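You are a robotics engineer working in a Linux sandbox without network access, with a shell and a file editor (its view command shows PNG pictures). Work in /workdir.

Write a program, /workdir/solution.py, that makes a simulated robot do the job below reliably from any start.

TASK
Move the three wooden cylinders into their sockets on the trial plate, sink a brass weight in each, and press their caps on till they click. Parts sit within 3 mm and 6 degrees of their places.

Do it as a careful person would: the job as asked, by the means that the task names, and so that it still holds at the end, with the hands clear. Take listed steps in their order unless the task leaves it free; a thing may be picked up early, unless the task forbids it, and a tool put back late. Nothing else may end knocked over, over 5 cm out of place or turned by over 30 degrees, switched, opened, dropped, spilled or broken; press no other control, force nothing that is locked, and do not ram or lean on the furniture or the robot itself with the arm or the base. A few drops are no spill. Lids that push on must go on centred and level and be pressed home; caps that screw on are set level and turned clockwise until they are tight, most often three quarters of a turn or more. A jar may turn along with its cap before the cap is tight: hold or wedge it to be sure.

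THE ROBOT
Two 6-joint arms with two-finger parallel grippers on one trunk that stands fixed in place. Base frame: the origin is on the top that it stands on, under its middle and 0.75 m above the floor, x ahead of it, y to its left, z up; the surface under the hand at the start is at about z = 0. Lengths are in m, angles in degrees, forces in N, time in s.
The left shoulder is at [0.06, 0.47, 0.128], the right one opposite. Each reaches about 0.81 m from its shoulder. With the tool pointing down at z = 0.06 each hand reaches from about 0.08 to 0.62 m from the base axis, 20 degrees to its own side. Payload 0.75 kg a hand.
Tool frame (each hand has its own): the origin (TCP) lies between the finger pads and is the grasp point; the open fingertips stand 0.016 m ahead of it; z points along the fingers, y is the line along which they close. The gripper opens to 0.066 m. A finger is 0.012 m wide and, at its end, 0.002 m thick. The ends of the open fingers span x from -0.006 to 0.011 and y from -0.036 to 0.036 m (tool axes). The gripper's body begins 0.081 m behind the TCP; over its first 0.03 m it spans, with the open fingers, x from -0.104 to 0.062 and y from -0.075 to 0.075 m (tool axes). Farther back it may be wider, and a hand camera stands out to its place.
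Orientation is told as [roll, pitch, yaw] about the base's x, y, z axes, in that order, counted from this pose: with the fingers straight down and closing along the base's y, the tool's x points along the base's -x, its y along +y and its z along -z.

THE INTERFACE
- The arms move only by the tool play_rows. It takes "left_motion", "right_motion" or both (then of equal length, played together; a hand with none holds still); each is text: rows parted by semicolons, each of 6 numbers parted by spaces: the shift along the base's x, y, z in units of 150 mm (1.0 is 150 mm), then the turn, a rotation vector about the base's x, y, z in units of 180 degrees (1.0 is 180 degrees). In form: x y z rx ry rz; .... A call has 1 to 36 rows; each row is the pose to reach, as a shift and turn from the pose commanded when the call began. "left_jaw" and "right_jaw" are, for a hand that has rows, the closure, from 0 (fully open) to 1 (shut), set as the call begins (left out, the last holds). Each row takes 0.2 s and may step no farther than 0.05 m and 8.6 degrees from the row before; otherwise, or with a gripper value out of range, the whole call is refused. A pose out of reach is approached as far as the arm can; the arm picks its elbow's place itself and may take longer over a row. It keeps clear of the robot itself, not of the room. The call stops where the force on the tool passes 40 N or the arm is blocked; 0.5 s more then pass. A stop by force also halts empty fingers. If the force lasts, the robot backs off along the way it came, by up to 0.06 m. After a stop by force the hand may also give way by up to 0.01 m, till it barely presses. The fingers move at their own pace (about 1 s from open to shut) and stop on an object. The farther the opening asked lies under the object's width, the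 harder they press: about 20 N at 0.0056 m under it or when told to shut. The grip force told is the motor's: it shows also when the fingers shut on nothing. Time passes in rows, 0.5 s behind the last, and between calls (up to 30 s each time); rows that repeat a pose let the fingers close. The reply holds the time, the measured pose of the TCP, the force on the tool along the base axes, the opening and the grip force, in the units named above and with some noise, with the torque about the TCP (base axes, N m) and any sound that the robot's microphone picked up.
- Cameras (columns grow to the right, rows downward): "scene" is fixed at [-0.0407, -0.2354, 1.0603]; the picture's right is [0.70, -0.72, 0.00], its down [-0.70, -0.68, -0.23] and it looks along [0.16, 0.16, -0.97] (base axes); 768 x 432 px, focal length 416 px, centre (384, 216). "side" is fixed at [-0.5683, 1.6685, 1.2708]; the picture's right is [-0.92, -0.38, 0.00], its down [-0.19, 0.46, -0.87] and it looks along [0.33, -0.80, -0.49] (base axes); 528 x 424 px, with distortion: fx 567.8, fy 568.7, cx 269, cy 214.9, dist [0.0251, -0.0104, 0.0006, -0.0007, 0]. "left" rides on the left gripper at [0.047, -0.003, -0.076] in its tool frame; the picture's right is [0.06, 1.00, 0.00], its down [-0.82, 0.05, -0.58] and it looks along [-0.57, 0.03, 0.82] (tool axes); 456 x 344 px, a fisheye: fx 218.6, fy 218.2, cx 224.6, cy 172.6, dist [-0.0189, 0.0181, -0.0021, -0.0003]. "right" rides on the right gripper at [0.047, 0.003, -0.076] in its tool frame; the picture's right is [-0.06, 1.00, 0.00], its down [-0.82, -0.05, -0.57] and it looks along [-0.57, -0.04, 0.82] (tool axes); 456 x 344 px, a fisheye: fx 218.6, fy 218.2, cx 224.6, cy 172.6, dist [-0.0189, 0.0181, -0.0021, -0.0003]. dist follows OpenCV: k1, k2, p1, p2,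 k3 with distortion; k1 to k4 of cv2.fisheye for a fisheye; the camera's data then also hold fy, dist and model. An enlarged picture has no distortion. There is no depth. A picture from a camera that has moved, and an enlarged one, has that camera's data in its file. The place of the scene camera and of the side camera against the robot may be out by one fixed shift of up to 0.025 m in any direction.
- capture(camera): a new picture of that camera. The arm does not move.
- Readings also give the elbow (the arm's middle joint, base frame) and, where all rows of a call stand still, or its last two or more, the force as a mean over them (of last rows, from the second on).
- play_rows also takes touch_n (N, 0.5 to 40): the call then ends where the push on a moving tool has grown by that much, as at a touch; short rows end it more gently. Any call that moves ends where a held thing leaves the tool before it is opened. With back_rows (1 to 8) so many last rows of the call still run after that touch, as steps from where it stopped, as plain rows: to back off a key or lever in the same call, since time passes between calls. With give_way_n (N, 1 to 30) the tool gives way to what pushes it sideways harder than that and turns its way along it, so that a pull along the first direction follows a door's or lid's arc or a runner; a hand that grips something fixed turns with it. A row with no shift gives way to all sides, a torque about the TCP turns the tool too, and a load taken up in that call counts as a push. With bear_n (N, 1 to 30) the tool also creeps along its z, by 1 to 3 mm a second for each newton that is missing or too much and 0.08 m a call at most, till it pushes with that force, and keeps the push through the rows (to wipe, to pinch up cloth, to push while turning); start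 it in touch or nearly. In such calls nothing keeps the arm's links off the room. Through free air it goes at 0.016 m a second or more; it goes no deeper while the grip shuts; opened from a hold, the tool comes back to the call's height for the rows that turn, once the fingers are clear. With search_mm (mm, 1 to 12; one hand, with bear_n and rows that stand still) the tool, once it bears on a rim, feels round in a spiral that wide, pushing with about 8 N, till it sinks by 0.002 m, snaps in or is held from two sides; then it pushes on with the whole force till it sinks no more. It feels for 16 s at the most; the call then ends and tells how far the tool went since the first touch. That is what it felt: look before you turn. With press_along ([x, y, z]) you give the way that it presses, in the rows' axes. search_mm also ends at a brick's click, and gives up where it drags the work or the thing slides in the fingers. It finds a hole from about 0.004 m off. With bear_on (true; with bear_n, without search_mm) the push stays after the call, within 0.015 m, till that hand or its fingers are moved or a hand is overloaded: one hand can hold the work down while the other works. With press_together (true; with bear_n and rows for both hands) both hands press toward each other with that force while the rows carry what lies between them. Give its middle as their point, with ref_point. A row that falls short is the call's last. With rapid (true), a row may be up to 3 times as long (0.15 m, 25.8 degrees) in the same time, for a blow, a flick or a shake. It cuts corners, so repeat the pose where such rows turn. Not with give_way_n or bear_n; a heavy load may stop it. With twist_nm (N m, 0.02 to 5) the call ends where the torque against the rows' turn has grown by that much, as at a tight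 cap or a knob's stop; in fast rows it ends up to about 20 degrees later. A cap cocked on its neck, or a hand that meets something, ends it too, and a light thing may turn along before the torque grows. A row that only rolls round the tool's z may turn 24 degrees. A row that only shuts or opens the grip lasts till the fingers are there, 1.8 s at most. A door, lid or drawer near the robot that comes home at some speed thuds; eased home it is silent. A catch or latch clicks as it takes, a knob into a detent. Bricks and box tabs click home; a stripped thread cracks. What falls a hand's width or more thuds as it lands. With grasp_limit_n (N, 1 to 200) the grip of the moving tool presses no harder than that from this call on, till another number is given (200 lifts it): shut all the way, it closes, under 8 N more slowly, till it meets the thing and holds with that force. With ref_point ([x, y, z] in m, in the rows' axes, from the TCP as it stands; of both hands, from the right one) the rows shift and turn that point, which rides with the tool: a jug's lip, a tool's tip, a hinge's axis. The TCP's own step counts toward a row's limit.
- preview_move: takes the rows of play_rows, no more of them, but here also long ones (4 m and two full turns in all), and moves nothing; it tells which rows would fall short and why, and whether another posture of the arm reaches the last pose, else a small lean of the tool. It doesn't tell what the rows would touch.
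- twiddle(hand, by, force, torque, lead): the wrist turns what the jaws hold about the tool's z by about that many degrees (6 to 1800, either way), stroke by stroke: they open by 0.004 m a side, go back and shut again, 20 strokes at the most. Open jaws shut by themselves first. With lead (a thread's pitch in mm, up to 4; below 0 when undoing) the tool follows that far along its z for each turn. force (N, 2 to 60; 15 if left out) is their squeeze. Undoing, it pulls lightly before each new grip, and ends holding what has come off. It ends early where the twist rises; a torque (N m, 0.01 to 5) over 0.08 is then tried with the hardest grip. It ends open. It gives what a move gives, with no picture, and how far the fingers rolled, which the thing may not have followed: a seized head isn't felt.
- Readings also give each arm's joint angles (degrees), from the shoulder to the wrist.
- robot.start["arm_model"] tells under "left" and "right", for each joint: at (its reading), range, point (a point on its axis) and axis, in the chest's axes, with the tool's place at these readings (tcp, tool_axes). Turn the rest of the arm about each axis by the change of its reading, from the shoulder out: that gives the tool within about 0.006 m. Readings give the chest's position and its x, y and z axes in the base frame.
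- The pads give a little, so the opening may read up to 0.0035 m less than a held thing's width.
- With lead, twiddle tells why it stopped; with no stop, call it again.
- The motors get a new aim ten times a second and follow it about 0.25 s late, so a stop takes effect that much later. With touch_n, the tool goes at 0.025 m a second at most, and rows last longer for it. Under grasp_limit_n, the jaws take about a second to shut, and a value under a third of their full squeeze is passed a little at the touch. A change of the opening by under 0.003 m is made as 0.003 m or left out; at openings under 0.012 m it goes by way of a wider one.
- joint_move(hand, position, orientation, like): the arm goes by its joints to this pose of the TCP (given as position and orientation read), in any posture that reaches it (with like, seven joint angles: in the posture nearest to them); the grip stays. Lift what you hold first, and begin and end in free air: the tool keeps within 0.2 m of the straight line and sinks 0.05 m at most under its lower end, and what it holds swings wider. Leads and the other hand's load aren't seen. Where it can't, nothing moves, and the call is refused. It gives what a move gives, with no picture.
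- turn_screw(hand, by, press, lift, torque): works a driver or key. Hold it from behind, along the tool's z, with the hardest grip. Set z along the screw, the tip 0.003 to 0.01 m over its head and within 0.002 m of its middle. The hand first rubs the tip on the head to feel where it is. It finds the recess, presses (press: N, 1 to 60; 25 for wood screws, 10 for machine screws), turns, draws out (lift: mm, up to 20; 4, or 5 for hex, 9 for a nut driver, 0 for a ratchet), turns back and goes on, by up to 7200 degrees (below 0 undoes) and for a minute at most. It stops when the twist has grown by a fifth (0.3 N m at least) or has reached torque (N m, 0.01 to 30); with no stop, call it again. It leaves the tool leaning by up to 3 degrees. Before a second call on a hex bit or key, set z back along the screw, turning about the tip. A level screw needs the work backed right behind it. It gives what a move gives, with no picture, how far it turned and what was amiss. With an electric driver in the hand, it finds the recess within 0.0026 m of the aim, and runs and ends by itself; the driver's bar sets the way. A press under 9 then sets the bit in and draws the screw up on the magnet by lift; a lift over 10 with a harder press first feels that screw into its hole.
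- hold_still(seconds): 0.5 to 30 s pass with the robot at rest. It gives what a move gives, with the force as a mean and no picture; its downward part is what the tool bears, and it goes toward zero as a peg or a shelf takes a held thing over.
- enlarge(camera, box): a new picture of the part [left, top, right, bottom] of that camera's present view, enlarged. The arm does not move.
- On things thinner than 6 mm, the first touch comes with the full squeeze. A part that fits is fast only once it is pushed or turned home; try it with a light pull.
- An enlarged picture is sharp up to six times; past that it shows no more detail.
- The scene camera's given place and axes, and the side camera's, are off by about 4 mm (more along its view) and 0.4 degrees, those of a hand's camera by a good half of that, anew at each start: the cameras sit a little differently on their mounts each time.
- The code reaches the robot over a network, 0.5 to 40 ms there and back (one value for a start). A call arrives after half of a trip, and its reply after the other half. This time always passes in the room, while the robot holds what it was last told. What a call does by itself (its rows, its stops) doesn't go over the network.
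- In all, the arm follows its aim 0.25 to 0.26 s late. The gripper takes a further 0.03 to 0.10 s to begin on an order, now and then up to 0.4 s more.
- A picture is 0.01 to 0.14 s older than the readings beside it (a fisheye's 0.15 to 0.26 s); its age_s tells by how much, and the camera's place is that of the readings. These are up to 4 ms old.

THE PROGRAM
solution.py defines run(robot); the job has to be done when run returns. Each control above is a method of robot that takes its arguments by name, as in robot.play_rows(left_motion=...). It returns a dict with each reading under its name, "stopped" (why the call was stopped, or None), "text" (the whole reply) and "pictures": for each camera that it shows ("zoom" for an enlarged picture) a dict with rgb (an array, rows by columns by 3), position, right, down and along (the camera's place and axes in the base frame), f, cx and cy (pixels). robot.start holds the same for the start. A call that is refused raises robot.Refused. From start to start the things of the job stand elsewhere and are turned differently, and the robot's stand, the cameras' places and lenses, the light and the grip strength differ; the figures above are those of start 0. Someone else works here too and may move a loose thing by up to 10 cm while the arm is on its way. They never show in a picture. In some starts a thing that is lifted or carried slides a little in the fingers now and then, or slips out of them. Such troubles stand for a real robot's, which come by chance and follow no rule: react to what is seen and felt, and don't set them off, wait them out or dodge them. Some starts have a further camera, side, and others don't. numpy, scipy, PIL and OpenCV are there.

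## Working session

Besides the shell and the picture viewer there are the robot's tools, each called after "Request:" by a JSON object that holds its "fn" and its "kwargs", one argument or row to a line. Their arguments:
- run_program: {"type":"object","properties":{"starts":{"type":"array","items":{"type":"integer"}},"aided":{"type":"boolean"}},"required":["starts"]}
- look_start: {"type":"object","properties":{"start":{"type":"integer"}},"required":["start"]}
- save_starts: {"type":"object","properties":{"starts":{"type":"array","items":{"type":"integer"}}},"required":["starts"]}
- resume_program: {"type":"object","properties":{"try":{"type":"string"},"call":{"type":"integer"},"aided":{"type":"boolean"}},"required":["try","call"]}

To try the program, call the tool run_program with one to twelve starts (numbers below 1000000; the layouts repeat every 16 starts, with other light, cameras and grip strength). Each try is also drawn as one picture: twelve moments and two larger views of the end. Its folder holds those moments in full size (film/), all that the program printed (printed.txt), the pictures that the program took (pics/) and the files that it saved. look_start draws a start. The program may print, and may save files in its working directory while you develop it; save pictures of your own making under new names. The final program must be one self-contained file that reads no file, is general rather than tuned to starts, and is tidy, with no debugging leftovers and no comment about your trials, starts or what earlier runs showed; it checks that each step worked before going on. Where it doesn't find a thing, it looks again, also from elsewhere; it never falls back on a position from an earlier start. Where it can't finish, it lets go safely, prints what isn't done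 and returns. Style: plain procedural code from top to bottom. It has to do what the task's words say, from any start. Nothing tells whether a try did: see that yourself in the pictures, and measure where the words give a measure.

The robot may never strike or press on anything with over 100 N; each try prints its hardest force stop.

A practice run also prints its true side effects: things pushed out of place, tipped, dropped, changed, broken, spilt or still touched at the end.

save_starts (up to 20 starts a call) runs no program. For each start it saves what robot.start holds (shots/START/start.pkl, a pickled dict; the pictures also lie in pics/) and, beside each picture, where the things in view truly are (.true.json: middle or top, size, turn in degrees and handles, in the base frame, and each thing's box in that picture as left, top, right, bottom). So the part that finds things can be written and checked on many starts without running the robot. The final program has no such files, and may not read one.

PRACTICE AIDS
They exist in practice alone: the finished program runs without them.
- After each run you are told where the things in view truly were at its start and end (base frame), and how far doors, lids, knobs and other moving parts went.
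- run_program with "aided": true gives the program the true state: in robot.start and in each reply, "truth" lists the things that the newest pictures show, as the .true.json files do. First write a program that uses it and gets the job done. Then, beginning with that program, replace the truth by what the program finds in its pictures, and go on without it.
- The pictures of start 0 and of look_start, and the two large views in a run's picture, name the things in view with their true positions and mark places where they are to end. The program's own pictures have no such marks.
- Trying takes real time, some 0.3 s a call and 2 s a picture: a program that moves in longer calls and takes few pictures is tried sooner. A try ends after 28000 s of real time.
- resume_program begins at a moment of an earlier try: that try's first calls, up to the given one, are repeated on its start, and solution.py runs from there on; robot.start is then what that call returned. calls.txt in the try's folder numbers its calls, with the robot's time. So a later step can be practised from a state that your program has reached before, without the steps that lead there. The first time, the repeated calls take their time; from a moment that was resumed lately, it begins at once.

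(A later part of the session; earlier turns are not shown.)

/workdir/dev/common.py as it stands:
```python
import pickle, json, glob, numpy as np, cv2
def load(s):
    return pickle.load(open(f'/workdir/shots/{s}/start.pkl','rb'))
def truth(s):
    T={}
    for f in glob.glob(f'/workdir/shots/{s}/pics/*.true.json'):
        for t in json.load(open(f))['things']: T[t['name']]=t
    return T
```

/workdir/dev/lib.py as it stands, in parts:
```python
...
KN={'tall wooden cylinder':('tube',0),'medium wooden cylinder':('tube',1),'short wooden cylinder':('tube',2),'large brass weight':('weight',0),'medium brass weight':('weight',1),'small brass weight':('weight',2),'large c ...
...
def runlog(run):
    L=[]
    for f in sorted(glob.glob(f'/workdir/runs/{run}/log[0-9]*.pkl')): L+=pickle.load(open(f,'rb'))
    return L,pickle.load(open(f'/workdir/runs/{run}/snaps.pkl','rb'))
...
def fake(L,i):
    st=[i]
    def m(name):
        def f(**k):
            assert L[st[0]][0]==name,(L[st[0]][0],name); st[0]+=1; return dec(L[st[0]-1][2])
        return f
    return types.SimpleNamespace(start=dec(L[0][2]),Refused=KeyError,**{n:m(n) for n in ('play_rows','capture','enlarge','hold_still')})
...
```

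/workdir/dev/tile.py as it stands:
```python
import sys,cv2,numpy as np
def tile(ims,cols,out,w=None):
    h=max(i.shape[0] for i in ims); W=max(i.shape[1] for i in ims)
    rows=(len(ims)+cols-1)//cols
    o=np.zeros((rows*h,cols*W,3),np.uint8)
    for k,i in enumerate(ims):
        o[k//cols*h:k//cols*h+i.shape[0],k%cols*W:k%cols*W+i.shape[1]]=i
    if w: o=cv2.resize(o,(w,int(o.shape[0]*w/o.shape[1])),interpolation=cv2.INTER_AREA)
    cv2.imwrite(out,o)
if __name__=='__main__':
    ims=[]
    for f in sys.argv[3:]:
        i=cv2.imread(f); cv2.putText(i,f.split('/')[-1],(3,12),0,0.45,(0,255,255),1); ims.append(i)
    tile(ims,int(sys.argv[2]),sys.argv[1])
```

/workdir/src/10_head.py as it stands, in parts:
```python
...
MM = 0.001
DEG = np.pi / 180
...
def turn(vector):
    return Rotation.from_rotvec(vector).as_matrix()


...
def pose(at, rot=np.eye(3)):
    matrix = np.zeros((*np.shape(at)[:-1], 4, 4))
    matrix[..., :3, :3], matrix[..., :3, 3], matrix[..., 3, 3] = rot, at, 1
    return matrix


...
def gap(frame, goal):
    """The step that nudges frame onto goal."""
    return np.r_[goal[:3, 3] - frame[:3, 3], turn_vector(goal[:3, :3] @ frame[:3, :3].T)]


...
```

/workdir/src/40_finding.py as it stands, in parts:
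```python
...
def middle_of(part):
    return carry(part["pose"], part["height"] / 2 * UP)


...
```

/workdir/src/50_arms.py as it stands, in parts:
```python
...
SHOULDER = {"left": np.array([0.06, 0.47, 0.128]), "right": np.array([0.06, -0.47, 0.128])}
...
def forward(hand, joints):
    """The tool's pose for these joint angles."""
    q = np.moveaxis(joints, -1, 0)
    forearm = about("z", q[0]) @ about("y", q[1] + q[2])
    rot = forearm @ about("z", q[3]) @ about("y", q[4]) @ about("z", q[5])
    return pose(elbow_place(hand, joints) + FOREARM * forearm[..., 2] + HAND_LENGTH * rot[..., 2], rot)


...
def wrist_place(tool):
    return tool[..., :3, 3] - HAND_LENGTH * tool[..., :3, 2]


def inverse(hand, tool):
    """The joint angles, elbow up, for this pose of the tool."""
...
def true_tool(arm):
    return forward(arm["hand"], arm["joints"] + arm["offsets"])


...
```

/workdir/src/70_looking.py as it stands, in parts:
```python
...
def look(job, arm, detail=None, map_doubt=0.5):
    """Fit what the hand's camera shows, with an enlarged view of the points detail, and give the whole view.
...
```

View /workdir/tmp/o.png

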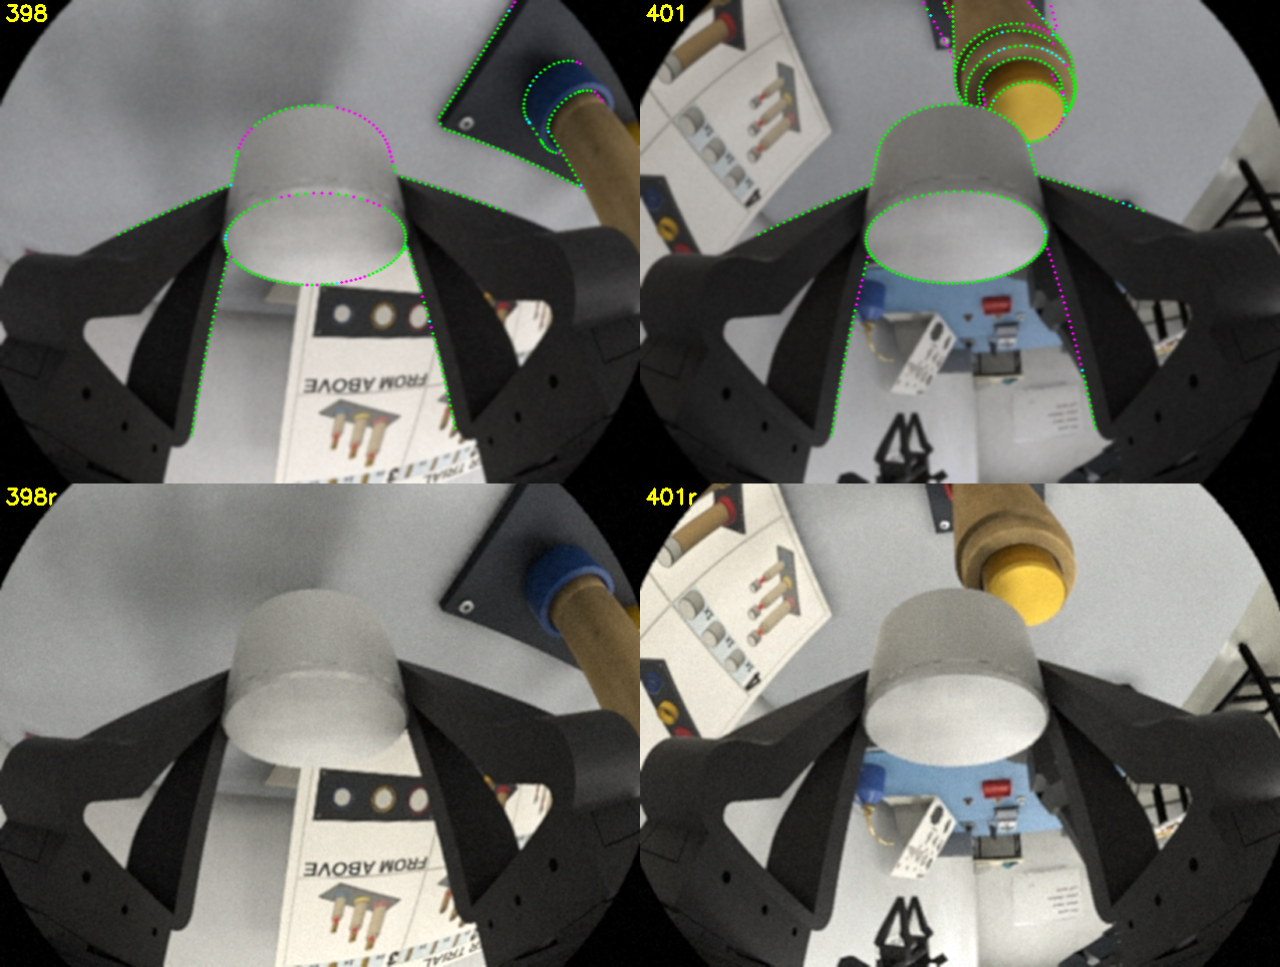

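```bash
cd /workdir; cat src/30_pictures.py
```

```text
# ---------------------------------------------------------------- pictures

PICTURE_AGE = 0.2


def camera_pose(picture):
    axes = np.array([picture["right"], picture["down"], picture["along"]]).T
    return pose(picture["position"], Rotation.from_matrix(axes).as_matrix())


def grey_of(picture):
    """The colour that the grey table and walls have in a whole picture."""
    rgb = picture["rgb"][::3, ::3].reshape(-1, 3).astype(float)
    rgb = rgb[(rgb.max(1) > 0.5 * np.percentile(rgb.max(1), 80)) & (np.ptp(rgb, axis=1) < 0.45 * rgb.max(1))]
    tint = np.median(rgb / rgb.mean(1, keepdims=True), axis=0)
    return tint * np.median(rgb.mean(1))


def make_view(picture, grey):
    """A picture with its colours scaled so that the table is about (1, 1, 1)."""
    image = cv2.GaussianBlur((picture["rgb"] / grey).astype(np.float32), (0, 0), 0.7)
    return {"image": image, "grey": grey, "focal": np.array([picture["f"], picture.get("fy", picture["f"])]),
            "centre": np.array([picture["cx"], picture["cy"]]) - 0.5,
            "fisheye": picture["dist"] if picture.get("model") == "fisheye" else None}


def take_view(robot, name):
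    time.sleep(PICTURE_AGE)
    picture = robot.capture(camera=name)["pictures"][name]
    return dict(make_view(picture, grey_of(picture)), name=name)


def take_zoom(robot, view, camera, points):
    """An enlarged view of the place where these points show."""
    size = np.array(view["image"].shape[1::-1])
    uv = np.clip(pixels(view, camera, points)[0], 0, size)
    half = np.maximum(np.ptp(uv, axis=0) / 2, size / 12)
    middle = np.clip((uv.min(0) + uv.max(0)) / 2, half, size - half)
    box = [int(round(value)) for value in (*(middle - half), *(middle + half))]
    return make_view(robot.enlarge(camera=view["name"], box=box)["pictures"]["zoom"], view["grey"])


def pixels(view, camera, points):
    """Where points show in a view, and whether they lie within it."""
    local = (points - camera[:3, 3]) @ camera[:3, :3]
    off = np.maximum(np.hypot(local[..., 0], local[..., 1]), 1e-9)
    angle = np.arctan2(off, local[..., 2])
    if view["fisheye"] is None:
        scale = 1 / np.maximum(local[..., 2], 1e-4)
    else:
        scale = angle * np.polyval([*view["fisheye"][::-1], 1], angle ** 2) / off
    uv = local[..., :2] * scale[..., None] * view["focal"] + view["centre"]
    rows, columns = view["image"].shape[:2]
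    inside = (uv[..., 0] > 1) & (uv[..., 0] < columns - 2) & (uv[..., 1] > 1) & (uv[..., 1] < rows - 2)
    return uv, inside & (angle < 60 * DEG)


def colours(view, camera, points):
    uv, inside = pixels(view, camera, points)
    flat = np.resize(uv.astype(np.float32), (inside.size // 1000 + 1, 1000, 2))
    rgb = cv2.remap(view["image"], flat, None, cv2.INTER_LINEAR, borderMode=cv2.BORDER_REPLICATE)
    return rgb.reshape(-1, 3)[:inside.size].reshape(*inside.shape, 3), inside


def tone(rgb):
    """Brightness, red over green, and green over blue."""
    total = rgb[..., 0] + rgb[..., 1] + rgb[..., 2] + 0.06
    return total / 3, (rgb[..., 0] - rgb[..., 1]) / total, (rgb[..., 1] - rgb[..., 2]) / total


def likeness(material, rgb):
    """How well colours suit a material, from 0 to 1."""
    light, red, gold = tone(rgb)
    if material == "black":
        return ramp(light, 0.65, 0.45) * ramp(np.hypot(red, gold) * light, 0.07, 0.04)
    if material == "grey":
        return ramp(light, 0.4, 0.6) * ramp(np.hypot(red, gold), 0.08, 0.045)
    if material == "red":
        return ramp(red, 0.15, 0.25) * ramp(gold, 0.15, 0.08) * ramp(light, 0.12, 0.22)
    if material == "blue":
        return ramp(gold, -0.07, -0.13) * ramp(light, 0.1, 0.2)
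    warm = ramp(red, 0.3, 0.22) * ramp(light, 0.12, 0.25)
    if material == "yellow":
        return warm * ramp(gold, 0.18, 0.27)
    if material == "brass":
        return warm * ramp(gold - 0.7 * red, 0.075, 0.115)
    if material == "pale brass":
        return warm * ramp(gold - 0.7 * red, 0.03, 0.06)
    return warm * ramp(gold, 0.035, 0.07) * ramp(red, 0.01, 0.035) * ramp(gold - 0.7 * red, 0.14, 0.1)


def edge_quality(face, beyond, inner, outer, shaded=False):
    """How well the colours on both sides suit an edge from a face to what lies beyond, from 0 to 1."""
    material = "pale brass" if face == "brass" and FACES[beyond] == "grey" else FACES[face]
    (light, red, gold), (light_out, red_out, gold_out) = tone(inner), tone(outer)
    step, hue = np.log(light / light_out), np.hypot(red - red_out, gold - gold_out)
    if material == "black":
        change = ramp(-step, 0.3, 0.7)
    elif beyond in ("bore", "hollow"):
        change = ramp(step, 0.1, 0.35)
    elif face == "lid":
        change = np.maximum(ramp(abs(step) if shaded else step, 0.02, 0.12), ramp(hue, 0.04, 0.08))
    elif face == "skirt":
        change = np.maximum(ramp(abs(step), 0.04, 0.2), ramp(hue, 0.04, 0.08))
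    elif material == FACES[beyond]:
        change = ramp(abs(step), 0.03, 0.15)
    else:
        change = np.maximum(ramp(hue, 0.03, 0.07), ramp(step, 0.6, 1.0))
        if FACES[beyond] in ("grey", "black"):
            change = change * (1 - 0.8 * likeness(FACES[face], outer))
    return likeness(material, inner) * change


def edge_qualities(edges, inner, outer):
    quality = np.zeros(inner.shape[:-1])
    for face, beyond, shaded in set(zip(edges["face"], edges["beyond"], edges["shaded"])):
        rows = (edges["face"] == face) & (edges["beyond"] == beyond) & (edges["shaded"] == shaded)
        quality[rows] = edge_quality(face, beyond, inner[rows], outer[rows], shaded)
    return quality


def find_edges(views, camera, edges, reach):
    """Look across each expected edge, up to the angle reach, in the sharpest view that shows it.

    Gives the angle by which it lies off, how good it is (-1: not in view) and the angle of a pixel there.
    """
    count = len(edges["point"])
    offset, quality, grain = np.zeros(count), np.full(count, -1.0), np.ones(count)
    rays = unit(edges["point"] - camera[:3, 3])
    for view in sorted(views, key=lambda v: -v["focal"][0]):
        step = max(0.8 / view["focal"][0], reach / 14)
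        half = max(int(np.ceil(reach / step)), 2)
        across = np.arange(-half - 4, half + 5) * step
        rows = np.nonzero((quality < 0) & pixels(view, camera, edges["point"])[1])[0]
        line = camera[:3, 3] + rays[rows, None] + across[:, None] * edges["normal"][rows, None]
        rgb, inside = colours(view, camera, line)
        rows, rgb = rows[inside.all(1)], rgb[inside.all(1)]
        slope = np.linalg.norm(rgb[:, 4:-2] - rgb[:, 2:-4], axis=2)
        before, here, after = slope[:, :-2], slope[:, 1:-1], slope[:, 2:]
        inner, outer = (rgb[:, 1:-7] + rgb[:, 2:-6]) / 2, (rgb[:, 6:-2] + rgb[:, 7:-1]) / 2
        good = edge_qualities(some(edges, rows), inner, outer) * (here >= before) * (here > after)
        merit = good * here / (here + 0.1) * np.exp(-(across[4:-4] / (half * step)) ** 2)
        best = np.arange(len(rows)), merit.argmax(1)
        fine = (after - before)[best] / np.maximum(2 * (2 * here - before - after)[best], 1e-6)
        offset[rows] = across[4:-4][best[1]] + step * np.clip(fine, -0.5, 0.5)
        quality[rows], grain[rows] = good[best], 1 / view["focal"][0]
    return offset, quality, grain


def fit(views, camera, things, freedom, reaches, spacing=0.016):
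    """Fit the camera and the things to the edges in views that were taken from one place.

    freedom maps "camera" or a thing's number to the covariance of its pose; what it does not name stays,
    and things in the hand move with the camera. The things get their new poses, the share of their
    edges that were found ("support") and the number in view ("shown").
    Gives the camera's pose and covariance.
    """
    camera = {"pose": camera}
    bodies = [camera if key == "camera" else things[key] for key in freedom]
    stiffness = np.zeros((6 * len(bodies),) * 2)
    for k, covariance in enumerate(freedom.values()):
        stiffness[6 * k:6 * k + 6, 6 * k:6 * k + 6] = np.linalg.inv(covariance)
    in_hand = np.array([thing.get("in_hand", False) for thing in things])
    wanted = [n for n, thing in enumerate(things) if n in freedom or ("camera" in freedom and not in_hand[n])]
    moved = np.zeros(len(stiffness))
    for reach in reaches:
        eye = camera["pose"][:3, 3]
        edges = expected_edges(things, wanted, eye, spacing)
        offset, quality, grain = find_edges(views, camera["pose"], edges, reach)
        distance = np.linalg.norm(edges["point"] - eye, axis=1)
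        axes = np.array([thing["pose"][:3, 2] for thing in things])[edges["owner"]]
        chamfer_in_view = np.isin(edges["face"], CHAMFERED) * np.maximum(-(axes * edges["normal"]).sum(1), 0)
        faint = np.isin(edges["face"], ("shoulder", "rim")) & np.isin(edges["beyond"], ("wood", "bore"))
        noise = np.hypot(0.6 * grain, (0.15 * MM + 1.5 * CHAMFER * np.maximum(chamfer_in_view, faint)) / distance)
        trust = ramp(quality, 0.2, 0.8) * (~faint | (reach <= reaches[-2]))
        columns = []
        for key, body in zip(freedom, bodies):
            share = -1.0 * ~in_hand[edges["owner"]] if key == "camera" else edges["owner"] == key
            lever = np.cross(edges["point"] - body["pose"][:3, 3], edges["normal"])
            columns.append(np.c_[edges["normal"], lever] * (share / distance)[:, None])
        slope, step = np.hstack(columns), np.zeros(len(moved))
        for width in np.geomspace(reach, reach / 8, 8):
            rest = offset - slope @ step
            weight = trust / noise ** 2 / (1 + (rest / np.maximum(width, 2 * noise)) ** 2) ** 2
            normal = slope.T @ (slope * weight[:, None]) + stiffness
            step = np.linalg.solve(normal, slope.T @ (weight * offset) - stiffness @ moved)
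        moved += step
        before = camera["pose"]
        for k, body in enumerate(bodies):
            body["pose"] = nudge(body["pose"], step[6 * k:6 * k + 6])
        for number in np.nonzero(in_hand)[0]:
            things[number]["pose"] = camera["pose"] @ np.linalg.inv(before) @ things[number]["pose"]
    leeway = CHAMFER * (1.25 + chamfer_in_view) / distance
    found = (quality > 0.3) & (abs(offset - slope @ step) < np.maximum(1.5 * grain, leeway))
    like_table = (edges["face"] == "skirt") & (edges["beyond"] == "table") & (abs(axes[:, 2]) > 0.5)
    firm = (~faint | (edges["beyond"] == "bore")) & ~like_table
    for number in wanted:
        shown = (edges["owner"] == number) & (quality >= 0) & firm
        things[number].update(shown=int(shown.sum()), support=found[shown].sum() / max(shown.sum(), 1))
    covariance = np.linalg.inv(normal)
    for k, body in enumerate(bodies):
        body["covariance"] = covariance[6 * k:6 * k + 6, 6 * k:6 * k + 6]
    return camera["pose"], camera.get("covariance")


def spread(sideways, upward, lean, spin):
    """The covariance of a pose, from standard deviations in mm and degrees."""
    return np.diag(np.array([sideways * MM, sideways * MM, upward * MM, lean * DEG, lean * DEG, spin * DEG]) ** 2)


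def aim(view, camera, things, wanted, reach):
    """Turn a camera, by up to the angle reach each way, until the wanted things lie on their colours."""
    eye = camera[:3, 3]
    edges = expected_edges(things, wanted, eye, 0.03)
    edges = some(edges, pixels(view, camera, edges["point"])[1] & (edges["beyond"] != "bore"))
    if len(edges["point"]) == 0:
        return camera
    edges = some(edges, slice(None, None, len(edges["point"]) // 150 + 1))
    rays, margin = unit(edges["point"] - eye), 0.6 * DEG
    middle = unit(rays.mean(0))
    side = unit(np.cross(middle, camera[:3, 1]))
    grid = np.arange(-round(reach / margin / 1.4), round(reach / margin / 1.4) + 1) * margin * 1.4
    rolls = np.arange(-int(reach / DEG / 2.5), int(reach / DEG / 2.5) + 1) * 2.5 * DEG
    trials = np.stack(np.meshgrid(grid, grid, rolls), -1).reshape(-1, 3) @ [side, np.cross(middle, side), middle]
    inner, outer = (colours(view, camera, eye + (turn(trials) @ (rays + s * edges["normal"]).T).transpose(2, 0, 1))[0]
                    for s in (-margin, margin))
    merit = edge_qualities(edges, inner, outer).mean(0) - 0.04 * (np.linalg.norm(trials, axis=1) / reach) ** 2
    return nudge(camera, np.r_[0, 0, 0, -trials[merit.argmax()]])
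```

```bash
cd /workdir/dev; cat > t31.py <<'E'
from lib import *
import lib
L,S=runlog(sys.argv[1])
lib.WORST_ERROR=(1,1)
for i in map(int,sys.argv[2:]):
    s=[s for s in S if s[0]=='look' and s[1]<=i][-1]
    job,a,k=s[2];job['robot']=fake(L,s[1]);arm=a[0]
    print('before',gap(forward(arm['hand'],arm['joints']),true_tool(arm))/np.repeat([MM,DEG],3),'offs',arm['offsets']/DEG,'sd',np.sqrt(np.diag(arm['doubt']))/DEG,'q',arm['joints']/DEG)
    look(job,*a,**k)
    print('after',gap(forward(arm['hand'],arm['joints']),true_tool(arm))/np.repeat([MM,DEG],3),'offs',arm['offsets']/DEG)
    T={KN.get(t['name']):t for t in L[s[1]][2].get('truth',[])}
    for p in job['parts']:
        t=T.get((p['kind'],p['size']))
        if t: print(p['kind'],p['size'],(middle_of(p['seen'])-t['centre'])*1e3,t.get('tilt'))
E
python t31.py 015_start15 398 401 433
```

```text
before [-16.67  -5.05  -4.21   3.27   2.9   -5.85] offs [ 2.7  -1.35  1.44  2.35  0.2   7.95] sd [0.36 0.3  0.3  0.39 0.34 0.59] q [ 84.13  -7.32 131.79 -33.71  50.09  80.66]
   look 0 d [-0.2 -0.4  2. ] [ 0.2 -0.3  0. ] p:0.93/105 t2:0.92/13 c0:0.80/90
after [-16.82  -5.46  -2.2    3.44   2.57  -5.81] offs [ 3.03 -1.78  1.45  2.05  0.63  8.26]
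tube 1 [-8.49 -2.01 -0.  ] 0
tube 0 [-8.11 -2.01 -0.  ] 0
tube 2 [-9.1  -0.93  0.  ] 0
weight 1 [-8.49 -2.01 -0.2 ] 0
weight 2 [-8.86 -1.01 -0.2 ] 0
weight 0 [-8.11 -1.01 -0.2 ] 0
cap 2 [-9.2 -1.5 -0. ] 0
cap 0 [-8.78 -3.03  0.96] 1
cap 1 [-8.49 -2.01 -0.  ] 0
before [-36.91  -4.47   6.73   0.37   5.36  -4.2 ] offs [ 3.03 -1.78  1.45  2.05  0.63  8.26] sd [1.43 1.42 1.42 1.43 1.45 1.47] q [81.36 35.79 45.14 -1.05 75.   -8.74]
   look 0 d [25.1 -2.9 -3.7] [  0.4  -1.4 -15.5] p:0.22/18 t0:0.96/76 w0:0.76/55 c0:1.00/104
after [-11.79  -7.35   2.98   1.52   3.88 -19.65] offs [ 3.14 -1.82  2.41 -5.78 -0.03 24.02]
tube 1 [-8.49 -2.01 -0.  ] 0
tube 0 [-8.35 -1.91 -0.  ] 0
tube 2 [-8.86 -1.01  0.  ] 0
weight 1 [-8.49 -2.01 -0.2 ] 0
weight 2 [-8.86 -1.01 -0.2 ] 0
weight 0 [-8.35 -0.63 -0.2 ] 0
cap 2 [-9.2 -1.5 -0. ] 0
cap 0 [-7.1  -8.17  0.65] 1
cap 1 [-8.49 -2.01 -0.  ] 0
before [-39.84  -4.88   6.26  -0.04   5.32  -4.46] offs [ 3.43 -1.68  1.28  1.75  1.08  8.92] sd [1.44 1.43 1.43 1.44 1.45 1.47] q [80.98 35.86 44.89 -0.65 75.46 -9.86]
   look 0 d [27.3 -4.4 -3.3] [  1.3  -1.7 -16.5] p:0.38/21 t0:0.94/79 w0:0.82/56 c0:0.99/102
after [-12.55  -9.24   2.93   2.13   3.69 -20.88] offs [ 3.46 -2.78  4.11 -6.58 -1.28 25.72]
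tube 1 [-8.49 -2.01 -0.  ] 0
tube 0 [-8.65 -1.78 -0.  ] 0
tube 2 [-8.86 -1.01  0.  ] 0
weight 1 [-8.49 -2.01 -0.2 ] 0
weight 2 [-8.86 -1.01 -0.2 ] 0
weight 0 [-8.69 -0.73 -0.2 ] 0
cap 2 [-9.2 -1.5 -0. ] 0
cap 0 [ -7.44 -10.59   1.23] 0
cap 1 [-8.49 -2.01 -0.  ] 0
```

```bash
cd /workdir/dev; cat > t32.py <<'E'
from lib import *
import glob,os
out=[]
for d in sorted(glob.glob('../runs/015_*')):
    run=os.path.basename(d)
    L,S=runlog(run)
    # plate truth from final tubes
    T={}
    for n,k,r in L:
        for t in r.get('truth',[]): T[KN.get(t['name'])]=t
    tp=np.mean([T['tube',k]['centre'] for k in range(3)],0)*[1,1,0]
    pend=None
    for s in S:
        if s[0]=='look': pend=s
        elif s[0]=='fitted' and pend:
            job,a,k=pend[2];arm=a[0];things=s[4]
            pl=[t for t in things if t['kind']=='plate']
            good=bool(pl) and pl[0]['shown']*pl[0]['support']>70
            out.append(dict(run=run,i=s[1],hand=arm['hand'],q=arm['joints'],sense=arm['sense'],cam=s[3],mount=arm['mount'],good=good,maperr=job['plate']['pose'][:3,3]-tp,held=arm['held'] and (arm['held']['kind'],arm['held']['size']),off0=arm['offsets'],cmd=inverse(arm['hand'],arm['command']),found=sum(t.get('shown',0)*t.get('support',0) for t in things if not t.get('in_hand'))))
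            pend=None
pickle.dump(out,open('../tmp/looks32.pkl','wb'))
E
python t32.py; cat > t33.py <<'E'
from lib import *
from scipy.optimize import least_squares
from collections import defaultdict
D=pickle.load(open('../tmp/looks32.pkl','rb'));G=defaultdict(list)
for d in D:
    if d['good'] and d['i']>22: G[d['run'],d['hand']].append(d)
sc=np.repeat([MM,DEG/4],3)
for (run,h),R in G.items():
    q=np.array([d['q'] for d in R]);seen=[d['cam']@np.linalg.inv(d['mount']) for d in R];sn=np.array([d['sense'] for d in R])
    W=np.array([{('weight',0):.31,('weight',1):.19,('weight',2):.11}.get(d['held'],0) for d in R])
    reach=np.hypot(*(wrist_place(forward(h,q))-SHOULDER[h])[:,:2].T)
    def res(x,mode):
        o=np.tile(x[:6],(len(q),1))
        if mode>=3: o[:,1]+=x[14]*(reach-.4); o[:,1]+=x[15]*W*reach
        if mode>=4: o+=x[16:22]*(q-q.mean(0))
        if mode>=5: o+=x[22:28]*sn
        P=forward(h,q+o)
        if mode>=1: P=pose([x[6],x[7],0])@P
        if mode>=2: P=P@pose(x[8:11],turn(x[11:14]))
        return np.r_[(np.array([gap(a,b) for a,b in zip(P,seen)])/sc).ravel(),x*30]
    print(run[9:],h,len(R),'map',(R[-1]['maperr']*1e3).round(1)[:2])
    for mode in range(6):
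        r=least_squares(res,np.zeros(28),args=(mode,),max_nfev=6);e=r.fun[:-28].reshape(-1,6)*sc/np.repeat([MM,DEG],3)
        x=r.x
        print('   ',mode,e.std(0).round(1),(x[:6]/DEG).round(1),(x[6:11]*1e3).round(0) if mode else '',(x[11:14]/DEG).round(1) if mode>1 else '',(x[14:16]/DEG).round(1) if mode==3 else '',(x[16:22]*100).round(1) if mode==4 else '',(x[22:]/DEG).round(2) if mode==5 else '')
E
OMP_NUM_THREADS=1 timeout 550 python t33.py | head -60
```

```text
0 left 54 map [-3.7  4.6]
    0 [0.9 0.9 0.8 0.2 0.2 0.1] [-1.9 -0.5  0.8  4.2 -0.8 -3.1]     
    1 [0.4 0.6 0.3 0.2 0.1 0.1] [-1.5  0.1 -0.   4.2 -0.6 -2.7] [-5.  2.  0.  0.  0.]    
    2 [0.4 0.6 0.3 0.1 0.2 0.1] [-1.5  0.1  0.   4.1 -0.6 -1.3] [-4.  2. -0. -0.  0.] [-0.  -0.  -1.3]   
    3 [0.4 0.6 0.3 0.1 0.2 0.1] [-1.5  0.1  0.   4.2 -0.6 -1.3] [-4.  2. -0. -0.  0.] [-0.  -0.  -1.3] [0.1 0.6]  
    4 [0.4 0.5 0.3 0.1 0.1 0.1] [-1.5  0.1 -0.2  4.1 -0.5 -1.3] [-4.  2. -0. -0.  0.] [-0.  -0.1 -1.3]  [ 0.1 -0.4  0.3 -0.6 -0.   0. ] 
    5 [0.4 0.5 0.3 0.1 0.1 0.1] [-1.5  0.1 -0.2  4.1 -0.5 -1.3] [-4.  2. -0. -0.  0.] [-0.  -0.1 -1.3]   [-0.01  0.    0.01 -0.02 -0.01 -0.01]
0 right 33 map [-3.7  4.6]
    0 [1.8 1.7 0.6 0.3 0.4 0.3] [ 1.7  0.2 -0.6 -1.1 -1.   2.2]     
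    1 [0.7 0.6 0.6 0.3 0.3 0.3] [ 0.5  0.5 -1.  -0.9 -0.9  1. ] [-9.  2.  0.  0.  0.]    
    2 [0.7 0.6 0.6 0.3 0.3 0.3] [ 0.6  0.4 -1.  -1.1 -0.9  0.6] [-8.  2. -0.  0.  0.] [-0.2  0.   0.6]   
    3 [0.6 0.6 0.6 0.3 0.3 0.3] [ 0.7  1.  -1.3 -1.1 -1.1  0.6] [-9.  0.  0.  0. -2.] [-0.2 -0.1  0.6] [-1.4 -0.9]  
    4 [0.6 0.6 0.6 0.3 0.3 0.2] [ 0.6  1.1 -1.7 -1.1 -0.9  0.6] [-9. -1. -0.  0. -1.] [-0.2 -0.1  0.6]  [-0.7 -0.1  0.2 -0.3 -0.1  0.1] 
    5 [0.6 0.6 0.6 0.3 0.3 0.2] [ 0.7  1.1 -1.7 -1.1 -0.8  0.6] [-9. -1.  0.  0. -1.] [-0.2 -0.1  0.6]   [-0.05 -0.03 -0.04 -0.06 -0.07  0.01]
15 right 125 map [-8.5 -1.7]
    0 [4.7 1.4 1.8 0.7 0.2 0.2] [ 1.8 -1.4  1.4  2.  -0.3  7.4]     
    1 [0.7 0.9 1.1 0.4 0.3 0.2] [-1.2 -0.  -0.1  2.1 -0.9  4.5] [-17.  -5.   0.   0.   0.]    
    2 [0.6 0.5 1.1 0.5 0.2 0.2] [-0.8  0.2 -0.1  2.2 -0.8  2.4] [-15.  -3.   0.  -2.  -1.] [-0.  -0.4  2.4]   
    3 [0.6 0.4 1.1 0.5 0.2 0.2] [-0.8  0.1 -0.1  2.2 -0.8  2.4] [-14.  -3.   0.  -2.  -1.] [ 0.  -0.4  2.4] [0.1 0.8]  
    4 [0.6 0.5 1.1 0.4 0.2 0.2] [-0.8 -0.1 -0.   2.  -0.6  2.5] [-15.  -2.   1.  -2.  -1.] [-0.2 -0.2  2.5]  [ 0.1  0.1 -0.2  0.1 -1.6  0.1] 
    5 [0.7 0.6 1.  0.4 0.2 0.2] [-0.8  0.2 -0.1  2.  -0.7  2.5] [-15.  -3.   1.  -1.  -1.] [-0.2 -0.2  2.5]   [-0.    0.   -0.09 -0.04 -0.21 -0.07]
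15 left 21 map [-8.5 -1.7]
    0 [1.2 0.9 0.6 0.1 0.1 0.1] [-1.5  0.4 -0.3  2.7  0.7 -0.4]     
    1 [0.3 0.7 0.4 0.2 0.1 0.1] [-1.   0.   0.2  2.7  0.7  0.1] [-3. -3.  0.  0.  0.]    
    2 [0.2 0.5 0.4 0.1 0.1 0.1] [-1.   0.1  0.5  2.9  0.4  0. ] [-3. -4. -0. -0. -2.] [ 0.2 -0.1  0. ]   
    3 [0.2 0.5 0.5 0.1 0.1 0.1] [-1.  -0.1  0.7  2.8  0.3  0.1] [-3. -4. -0. -0. -2.] [ 0.1 -0.1  0.1] [ 0.5 -0.2]  
    4 [0.2 0.5 0.5 0.1 0.1 0.1] [-1.  -0.1  0.7  2.8  0.4  0. ] [-3. -4. -1. -0. -2.] [ 0.1 -0.1  0. ]  [ 0.5  0.2  0.1  0.1  0.3 -0.2] 
    5 [0.2 0.5 0.5 0.1 0.1 0.1] [-1.  -0.1  0.6  2.8  0.4  0. ] [-3. -4. -1. -0. -2.] [ 0.1 -0.1  0. ]   [-0.    0.01  0.01 -0.01  0.   -0.03]
2 left 38 map [4.2 5.6]
    0 [1.5 1.2 1.5 0.4 0.2 0.2] [ 0.1 -0.9  0.9 -0.4 -1.5 -2.7]     
    1 [0.9 1.  0.6 0.4 0.3 0.2] [ 0.1 -0.  -0.2 -0.4 -1.4 -2.7] [-2.  5.  0.  0.  0.]    
    2 [0.7 1.1 0.5 0.3 0.2 0.2] [ 0.1 -0.1  0.4  0.3 -2.5 -1.5] [-5.  6. -1.  1. -2.] [ 0.7  0.7 -1.5]   
    3 [0.7 1.1 0.5 0.3 0.2 0.2] [ 0.1 -0.2  0.5  0.3 -2.5 -1.5] [-5.  6. -1.  1. -1.] [ 0.7  0.7 -1.5] [0.3 0.3]  
    4 [0.7 1.1 0.6 0.3 0.2 0.1] [ 0.  -0.1 -0.   0.4 -1.9 -1.5] [-5.  7. -2.  1.  1.] [ 0.7  0.5 -1.5]  [-0.1 -0.5  0.3 -3.   0.  -1.6] 
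    5 [0.7 1.1 0.6 0.3 0.2 0.1] [ 0.  -0.1 -0.   0.4 -1.9 -1.5] [-5.  7. -2.  1.  1.] [ 0.8  0.5 -1.5]   [ 0.   -0.01  0.01 -0.    0.02  0.02]
2 right 14 map [4.2 5.6]
    0 [0.7 1.5 0.6 0.1 0.1 0.1] [-1.3  1.3 -1.9  1.5  1.8 -1.3]     
    1 [0.2 0.3 0.3 0.1 0.1 0.1] [ 0.1  0.2 -0.5  1.3  1.5  0.1] [12.  1.  0.  0.  0.]    
    2 [0.2 0.3 0.3 0.1 0.1 0.1] [-0.   0.2 -0.4  1.4  0.8 -0. ] [12.  1.  2.  2. -0.] [ 0.1  0.6 -0. ]   
    3 [0.1 0.2 0.3 0.1 0.1 0.1] [-0.  -0.1 -0.1  1.4  0.8 -0. ] [12.  1.  1.  1.  1.] [ 0.1  0.7 -0. ] [1.1 0.2]  
    4 [0.1 0.2 0.2 0.1 0.  0.1] [ 0.  -0.3  0.1  1.4  0.8  0. ] [11.  2.  0. -0.  1.] [0.1 0.7 0. ]  [ 0.1  1.   0.2  0.1 -0.1  0.2] 
    5 [0.1 0.2 0.2 0.1 0.1 0. ] [-0.  -0.4  0.1  1.1  0.8  0. ] [12.  4.  2.  1.  1.] [-0.2  0.7  0. ]   [-0.01 -0.01 -0.01 -0.01 -0.   -0.09]
3 left 41 map [ 8.  -0.2]
    0 [1.9 3.2 0.8 0.2 0.2 0.1] [ 2.5 -0.7  0.6 -5.8 -1.4  5.7]     
    1 [1.5 3.2 0.6 0.2 0.2 0.1] [ 2.2 -0.3  0.1 -5.8 -1.3  5.3] [1. 3. 0. 0. 0.]    
    2 [1.2 2.9 0.6 0.2 0.3 0.1] [ 2.2 -0.5  1.  -6.   1.1  2.7] [ -1.   6. -15.   0.  -3.] [-0.1 -3.1  2.7]   
    3 [1.2 2.9 0.6 0.2 0.3 0.1] [ 2.2 -0.8  1.3 -6.   1.   2.7] [ -0.   6. -16.   0.  -3.] [-0.2 -3.   2.7] [ 1.  -0.1]  
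    4 [1.1 2.9 0.7 0.1 0.3 0.1] [ 2.2 -0.9  1.1 -6.  -0.2  2.7] [ -1.   7. -12.   0.  -1.] [-0.2 -1.5  2.7]  [-0.3  0.   0.1  4.8 -0.7  1.2] 
    5 [1.1 2.9 0.7 0.1 0.3 0.1] [ 2.2 -0.8  1.  -6.  -0.2  2.7] [ -1.   7. -12.   0.  -1.] [-0.2 -1.5  2.7]   [ 0.02  0.01 -0.02 -0.05 -0.05  0.02]
3 right 48 map [ 8.  -0.2]
    0 [2.  1.2 1.2 0.2 0.4 0.1] [-1.4 -0.8  0.4  4.3 -2.3 -0.7]     
    1 [1.2 0.9 1.1 0.2 0.4 0.2] [-1.2 -0.  -0.6  4.3 -2.  -0.6] [-2. -5.  0.  0.  0.]    
    2 [1.  0.9 1.1 0.2 0.4 0.2] [-1.3 -0.1 -0.5  4.1 -2.1 -0.3] [-2. -6. -2.  2.  1.] [-0.2  0.1 -0.3]   
    3 [1.  0.8 1.1 0.2 0.4 0.2] [-1.4  0.  -0.7  4.1 -2.  -0.3] [-2. -6. -1.  2.  0.] [-0.1  0.  -0.3] [-0.8  0.7]  
    4 [1.  0.8 1.1 0.2 0.4 0.1] [-1.4 -0.1 -0.8  4.  -1.3 -0.3] [-1. -5. -2.  2.  1.] [-0.2 -0.5 -0.3]  [ 0.5 -0.7  0.1 -3.6 -0.2 -0.9] 
    5 [0.9 0.8 1.  0.2 0.4 0.1] [-1.4 -0.1 -0.8  4.1 -1.2 -0.3] [-1. -5. -2.  2.  2.] [-0.2 -0.5 -0.3]   [-0.02  0.03 -0.01 -0.02 -0.04  0.03]
4 left 37 map [3.7 2.6]
    0 [1.5 0.6 0.6 0.3 0.3 0.2] [ 0.5 -0.3  0.4 -0.8 -0.7 -1.5]     
    1 [0.8 0.7 0.5 0.2 0.3 0.2] [ 0.2  0.4 -0.6 -0.8 -0.4 -1.9] [1. 4. 0. 0. 0.]    
    2 [0.6 0.5 0.6 0.2 0.2 0.2] [ 0.2  0.2  0.  -0.5 -1.4 -1. ] [-0.  5. -1. -0. -1.] [ 0.4  0.6 -1. ]   Exception ignored on flushing sys.stdout:
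BrokenPipeError: [Errno 32] Broken pipe
```

```bash
cd /workdir; for k in tube weight cap; do echo $k; grep -h "spot $k" runs/015_*/notes.txt | awk '{for(i=1;i<=NF;i++) if($i=="scene"||$i=="left"||$i=="right") print substr($i,1,1) $(i+1)}' | grep -v "0.00" | sort | tr '\n' ' '; echo; done; grep -h "spot " runs/015_start3/notes.txt | head -70 | cut -c1-150; grep -h "map " runs/015_*/notes.txt | cut -c1-200
```

```text
tube
r0.63 r0.90 s0.91 s0.93 s0.94 s0.95 s0.95 s0.95 s0.95 s0.96 s0.96 s0.96 s0.96 s0.97 s0.97 s0.97 s0.98 s0.98 s0.99 s1.00 s1.00 s1.00 s1.00 s1.00 s1.00 s1.00 s1.00 
weight
l0.74 s0.67 s0.68 s0.76 s0.76 s0.80 s0.80 s0.84 s0.86 s0.88 s0.89 s0.90 s0.92 s0.93 s0.95 s0.96 s0.96 s0.96 s0.97 s0.97 s0.98 s0.98 s1.00 s1.00 s1.00 
cap
r0.84 r0.88 r0.98 s0.60 s0.84 s0.84 s0.89 s0.93 s0.95 s0.96 s0.97 s0.97 s0.97 s0.97 s0.97 s0.97 s0.98 s0.98 s0.98 s0.98 s0.98 s1.00 s1.00 s1.00 s1.00 s1.00 s1.00 s1.00 s1.00 s1.00 
[5 4s] spot tube [ 0.324 -0.394] scene 0.97 0U:0.97,1.0,1.0 0U:0.70,1.0,1.0
[6 4s] spot tube [0.426 0.26 ] scene 0.95 2U:0.95,1.0,1.0 2U:0.89,1.0,1.0
[7 4s] spot tube [ 0.414 -0.091] scene 0.95 1U:0.95,1.0,1.0 1U:0.78,1.0,1.0
[8 4s] spot weight [ 0.426 -0.223] scene 1.00 1U:1.00,1.0,1.0
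[9 4s] spot weight [ 0.438 -0.178] scene 0.96 2U:0.96,1.0,1.0
[10 4s] spot weight [0.204 0.272] scene 0.96 0U:0.96,1.0,1.0
[11 4s] spot cap [ 0.189 -0.37 ] scene 0.97 2U:0.97,1.0,0.9 2U:0.57,1.0,0.4
[12 4s] spot cap [0.339 0.23 ] scene 1.00 1U:1.00,1.0,0.8
[13 4s] spot cap [-0.063  0.524] scene 0.00
[14 4s] spot cap [0.609 0.536] scene 0.00
[15 4s] spot cap [-0.03  0.53] scene 0.00
[16 4s] spot cap [0.582 0.533] scene 0.00
[17 4s] spot cap [0.525 0.533] scene 0.00
[18 4s] spot cap [ 0.426 -0.148] scene 0.00
[19 4s] spot cap [0.462 0.029] scene 0.00
[20 4s] spot cap [ 0.453 -0.145] scene 0.00
[25 12s] spot cap [-0.056  0.544] scene 0.00
[26 12s] spot cap [-0.02  0.55] scene 0.00
[27 12s] spot cap [ 0.454 -0.128] scene 0.00
[28 12s] spot cap [ 0.025 -0.587] scene 0.00
[29 12s] spot cap [0.46  0.043] scene 0.00
[30 12s] spot cap [ 0.421 -0.119] scene 0.00
[32 12s] spot cap [ 0.178 -0.347] left 0.00
[33 12s] spot cap [ 0.385 -0.104] left 0.00
[34 12s] spot cap [ 0.385 -0.008] left 0.00
[35 12s] spot cap [ 0.469 -0.074] left 0.00
[36 12s] spot cap [-0.02   0.055] left 0.00
[37 12s] spot cap [0.388 0.094] left 0.00
[43 22s] spot cap [-0.056  0.544] scene 0.00
[44 22s] spot cap [-0.023  0.55 ] scene 0.00
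[45 22s] spot cap [ 0.454 -0.128] scene 0.00
[46 22s] spot cap [0.151 0.55 ] scene 0.00
[47 22s] spot cap [ 0.421 -0.119] scene 0.00
[48 22s] spot cap [ 0.181 -0.587] scene 0.00
[50 22s] spot cap [0.64  0.448] right 0.00
[51 22s] spot cap [ 0.385 -0.155] right 0.00
[52 22s] spot cap [0.499 0.325] right 0.00
[53 22s] spot cap [0.463 0.487] right 0.00
[54 22s] spot cap [ 0.385 -0.038] right 0.00
[55 22s] spot cap [0.232 0.478] right 0.00
[58 28s] spot cap [-0.056  0.544] scene 0.00
[59 28s] spot cap [ 0.454 -0.128] scene 0.00
[60 28s] spot cap [-0.023  0.55 ] scene 0.00
[61 28s] spot cap [0.151 0.55 ] scene 0.00
[62 28s] spot cap [ 0.028 -0.587] scene 0.00
[63 28s] spot cap [ 0.421 -0.119] scene 0.00
[65 28s] spot cap [-0.056  0.544] scene 0.00
[66 28s] spot cap [-0.023  0.55 ] scene 0.00
[67 28s] spot cap [ 0.454 -0.128] scene 0.00
[68 28s] spot cap [0.151 0.55 ] scene 0.00
[69 28s] spot cap [ 0.421 -0.119] scene 0.00
[70 28s] spot cap [ 0.028 -0.587] scene 0.00
[75 35s] spot cap [-0.056  0.544] scene 0.00
[76 35s] spot cap [-0.02  0.55] scene 0.00
[77 35s] spot cap [ 0.454 -0.128] scene 0.00
[78 35s] spot cap [ 0.028 -0.587] scene 0.00
[79 35s] spot cap [ 0.421 -0.119] scene 0.00
[80 35s] spot cap [-0.059  0.379] scene 0.00
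[82 35s] spot weight [ 0.304 -0.011] left 0.00
[83 35s] spot weight [ 0.334 -0.002] left 0.00
[84 35s] spot weight [ 0.31  -0.011] left 0.00
[85 35s] spot weight [ 0.334 -0.026] left 0.00
[86 35s] spot cap [-0.023  0.052] left 0.00
[87 35s] spot cap [ 0.388 -0.113] left 0.00
[88 35s] spot cap [ 0.319 -0.158] left 0.00
[89 35s] spot cap [-0.068  0.013] left 0.00
[90 35s] spot cap [0.097 0.034] left 0.00
[91 35s] spot cap [ 0.064 -0.014] left 0.00
[97 45s] spot cap [-0.056  0.544] scene 0.00
[98 45s] spot cap [-0.023  0.55 ] scene 0.00
[20 21s] map t0[-5.  4.] t2[-4.  5.] t1[-4.  4.] w1[-5.  4.] w2[-4.  4.] w0[-4.  4.] c0[-4.  4.] c2[-4.  4.] c1[-4.  4.] missing []
[20 20s] map t1[-9. -1.] t0[-10.  -1.] t2[-7. -2.] w1[-10.  -2.] w2[-10.  -2.] w0[-8. -1.] c2[-9. -1.] c0[-9. -1.] c1[-8. -1.] missing []
[20 21s] map t0[5. 5.] t2[4. 5.] t1[3. 5.] w2[5. 3.] w0[3. 5.] w1[5. 4.] c2[5. 5.] c0[4. 4.] c1[4. 5.] missing []
[104 45s] map t0[ 9. -0.] t2[ 8. -0.] t1[9. 1.] w1[ 8. -1.] w2[ 8. -0.] w0[8. 0.] c2[ 8. -0.] c1[8. 0.] c0[ 8. -0.] missing []
[20 20s] map t0[4. 1.] t1[5. 2.] t2[5. 2.] w1[3. 2.] w2[4. 1.] w0[5. 2.] c2[3. 3.] c0[4. 2.] c1[4. 2.] missing []
[20 21s] map t0[-3. -5.] t2[-2. -5.] t1[-2. -5.] w1[-3. -4.] w0[-2. -5.] w2[-3. -5.] c2[-3. -4.] c0[-2. -4.] c1[-1. -3.] missing []
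[20 21s] map t0[-8. -6.] t1[-4. -7.] t2[-4. -6.] w1[-5. -6.] w0[-4. -6.] w2[-7. -7.] c0[-6. -7.] c2[-6. -6.] c1[-4. -7.] missing []
[20 21s] map t0[1. 1.] t1[0. 1.] t2[-0.  1.] w2[2. 1.] w1[2. 1.] w0[0. 2.] c0[2. 1.] c2[2. 1.] c1[0. 1.] missing []
```

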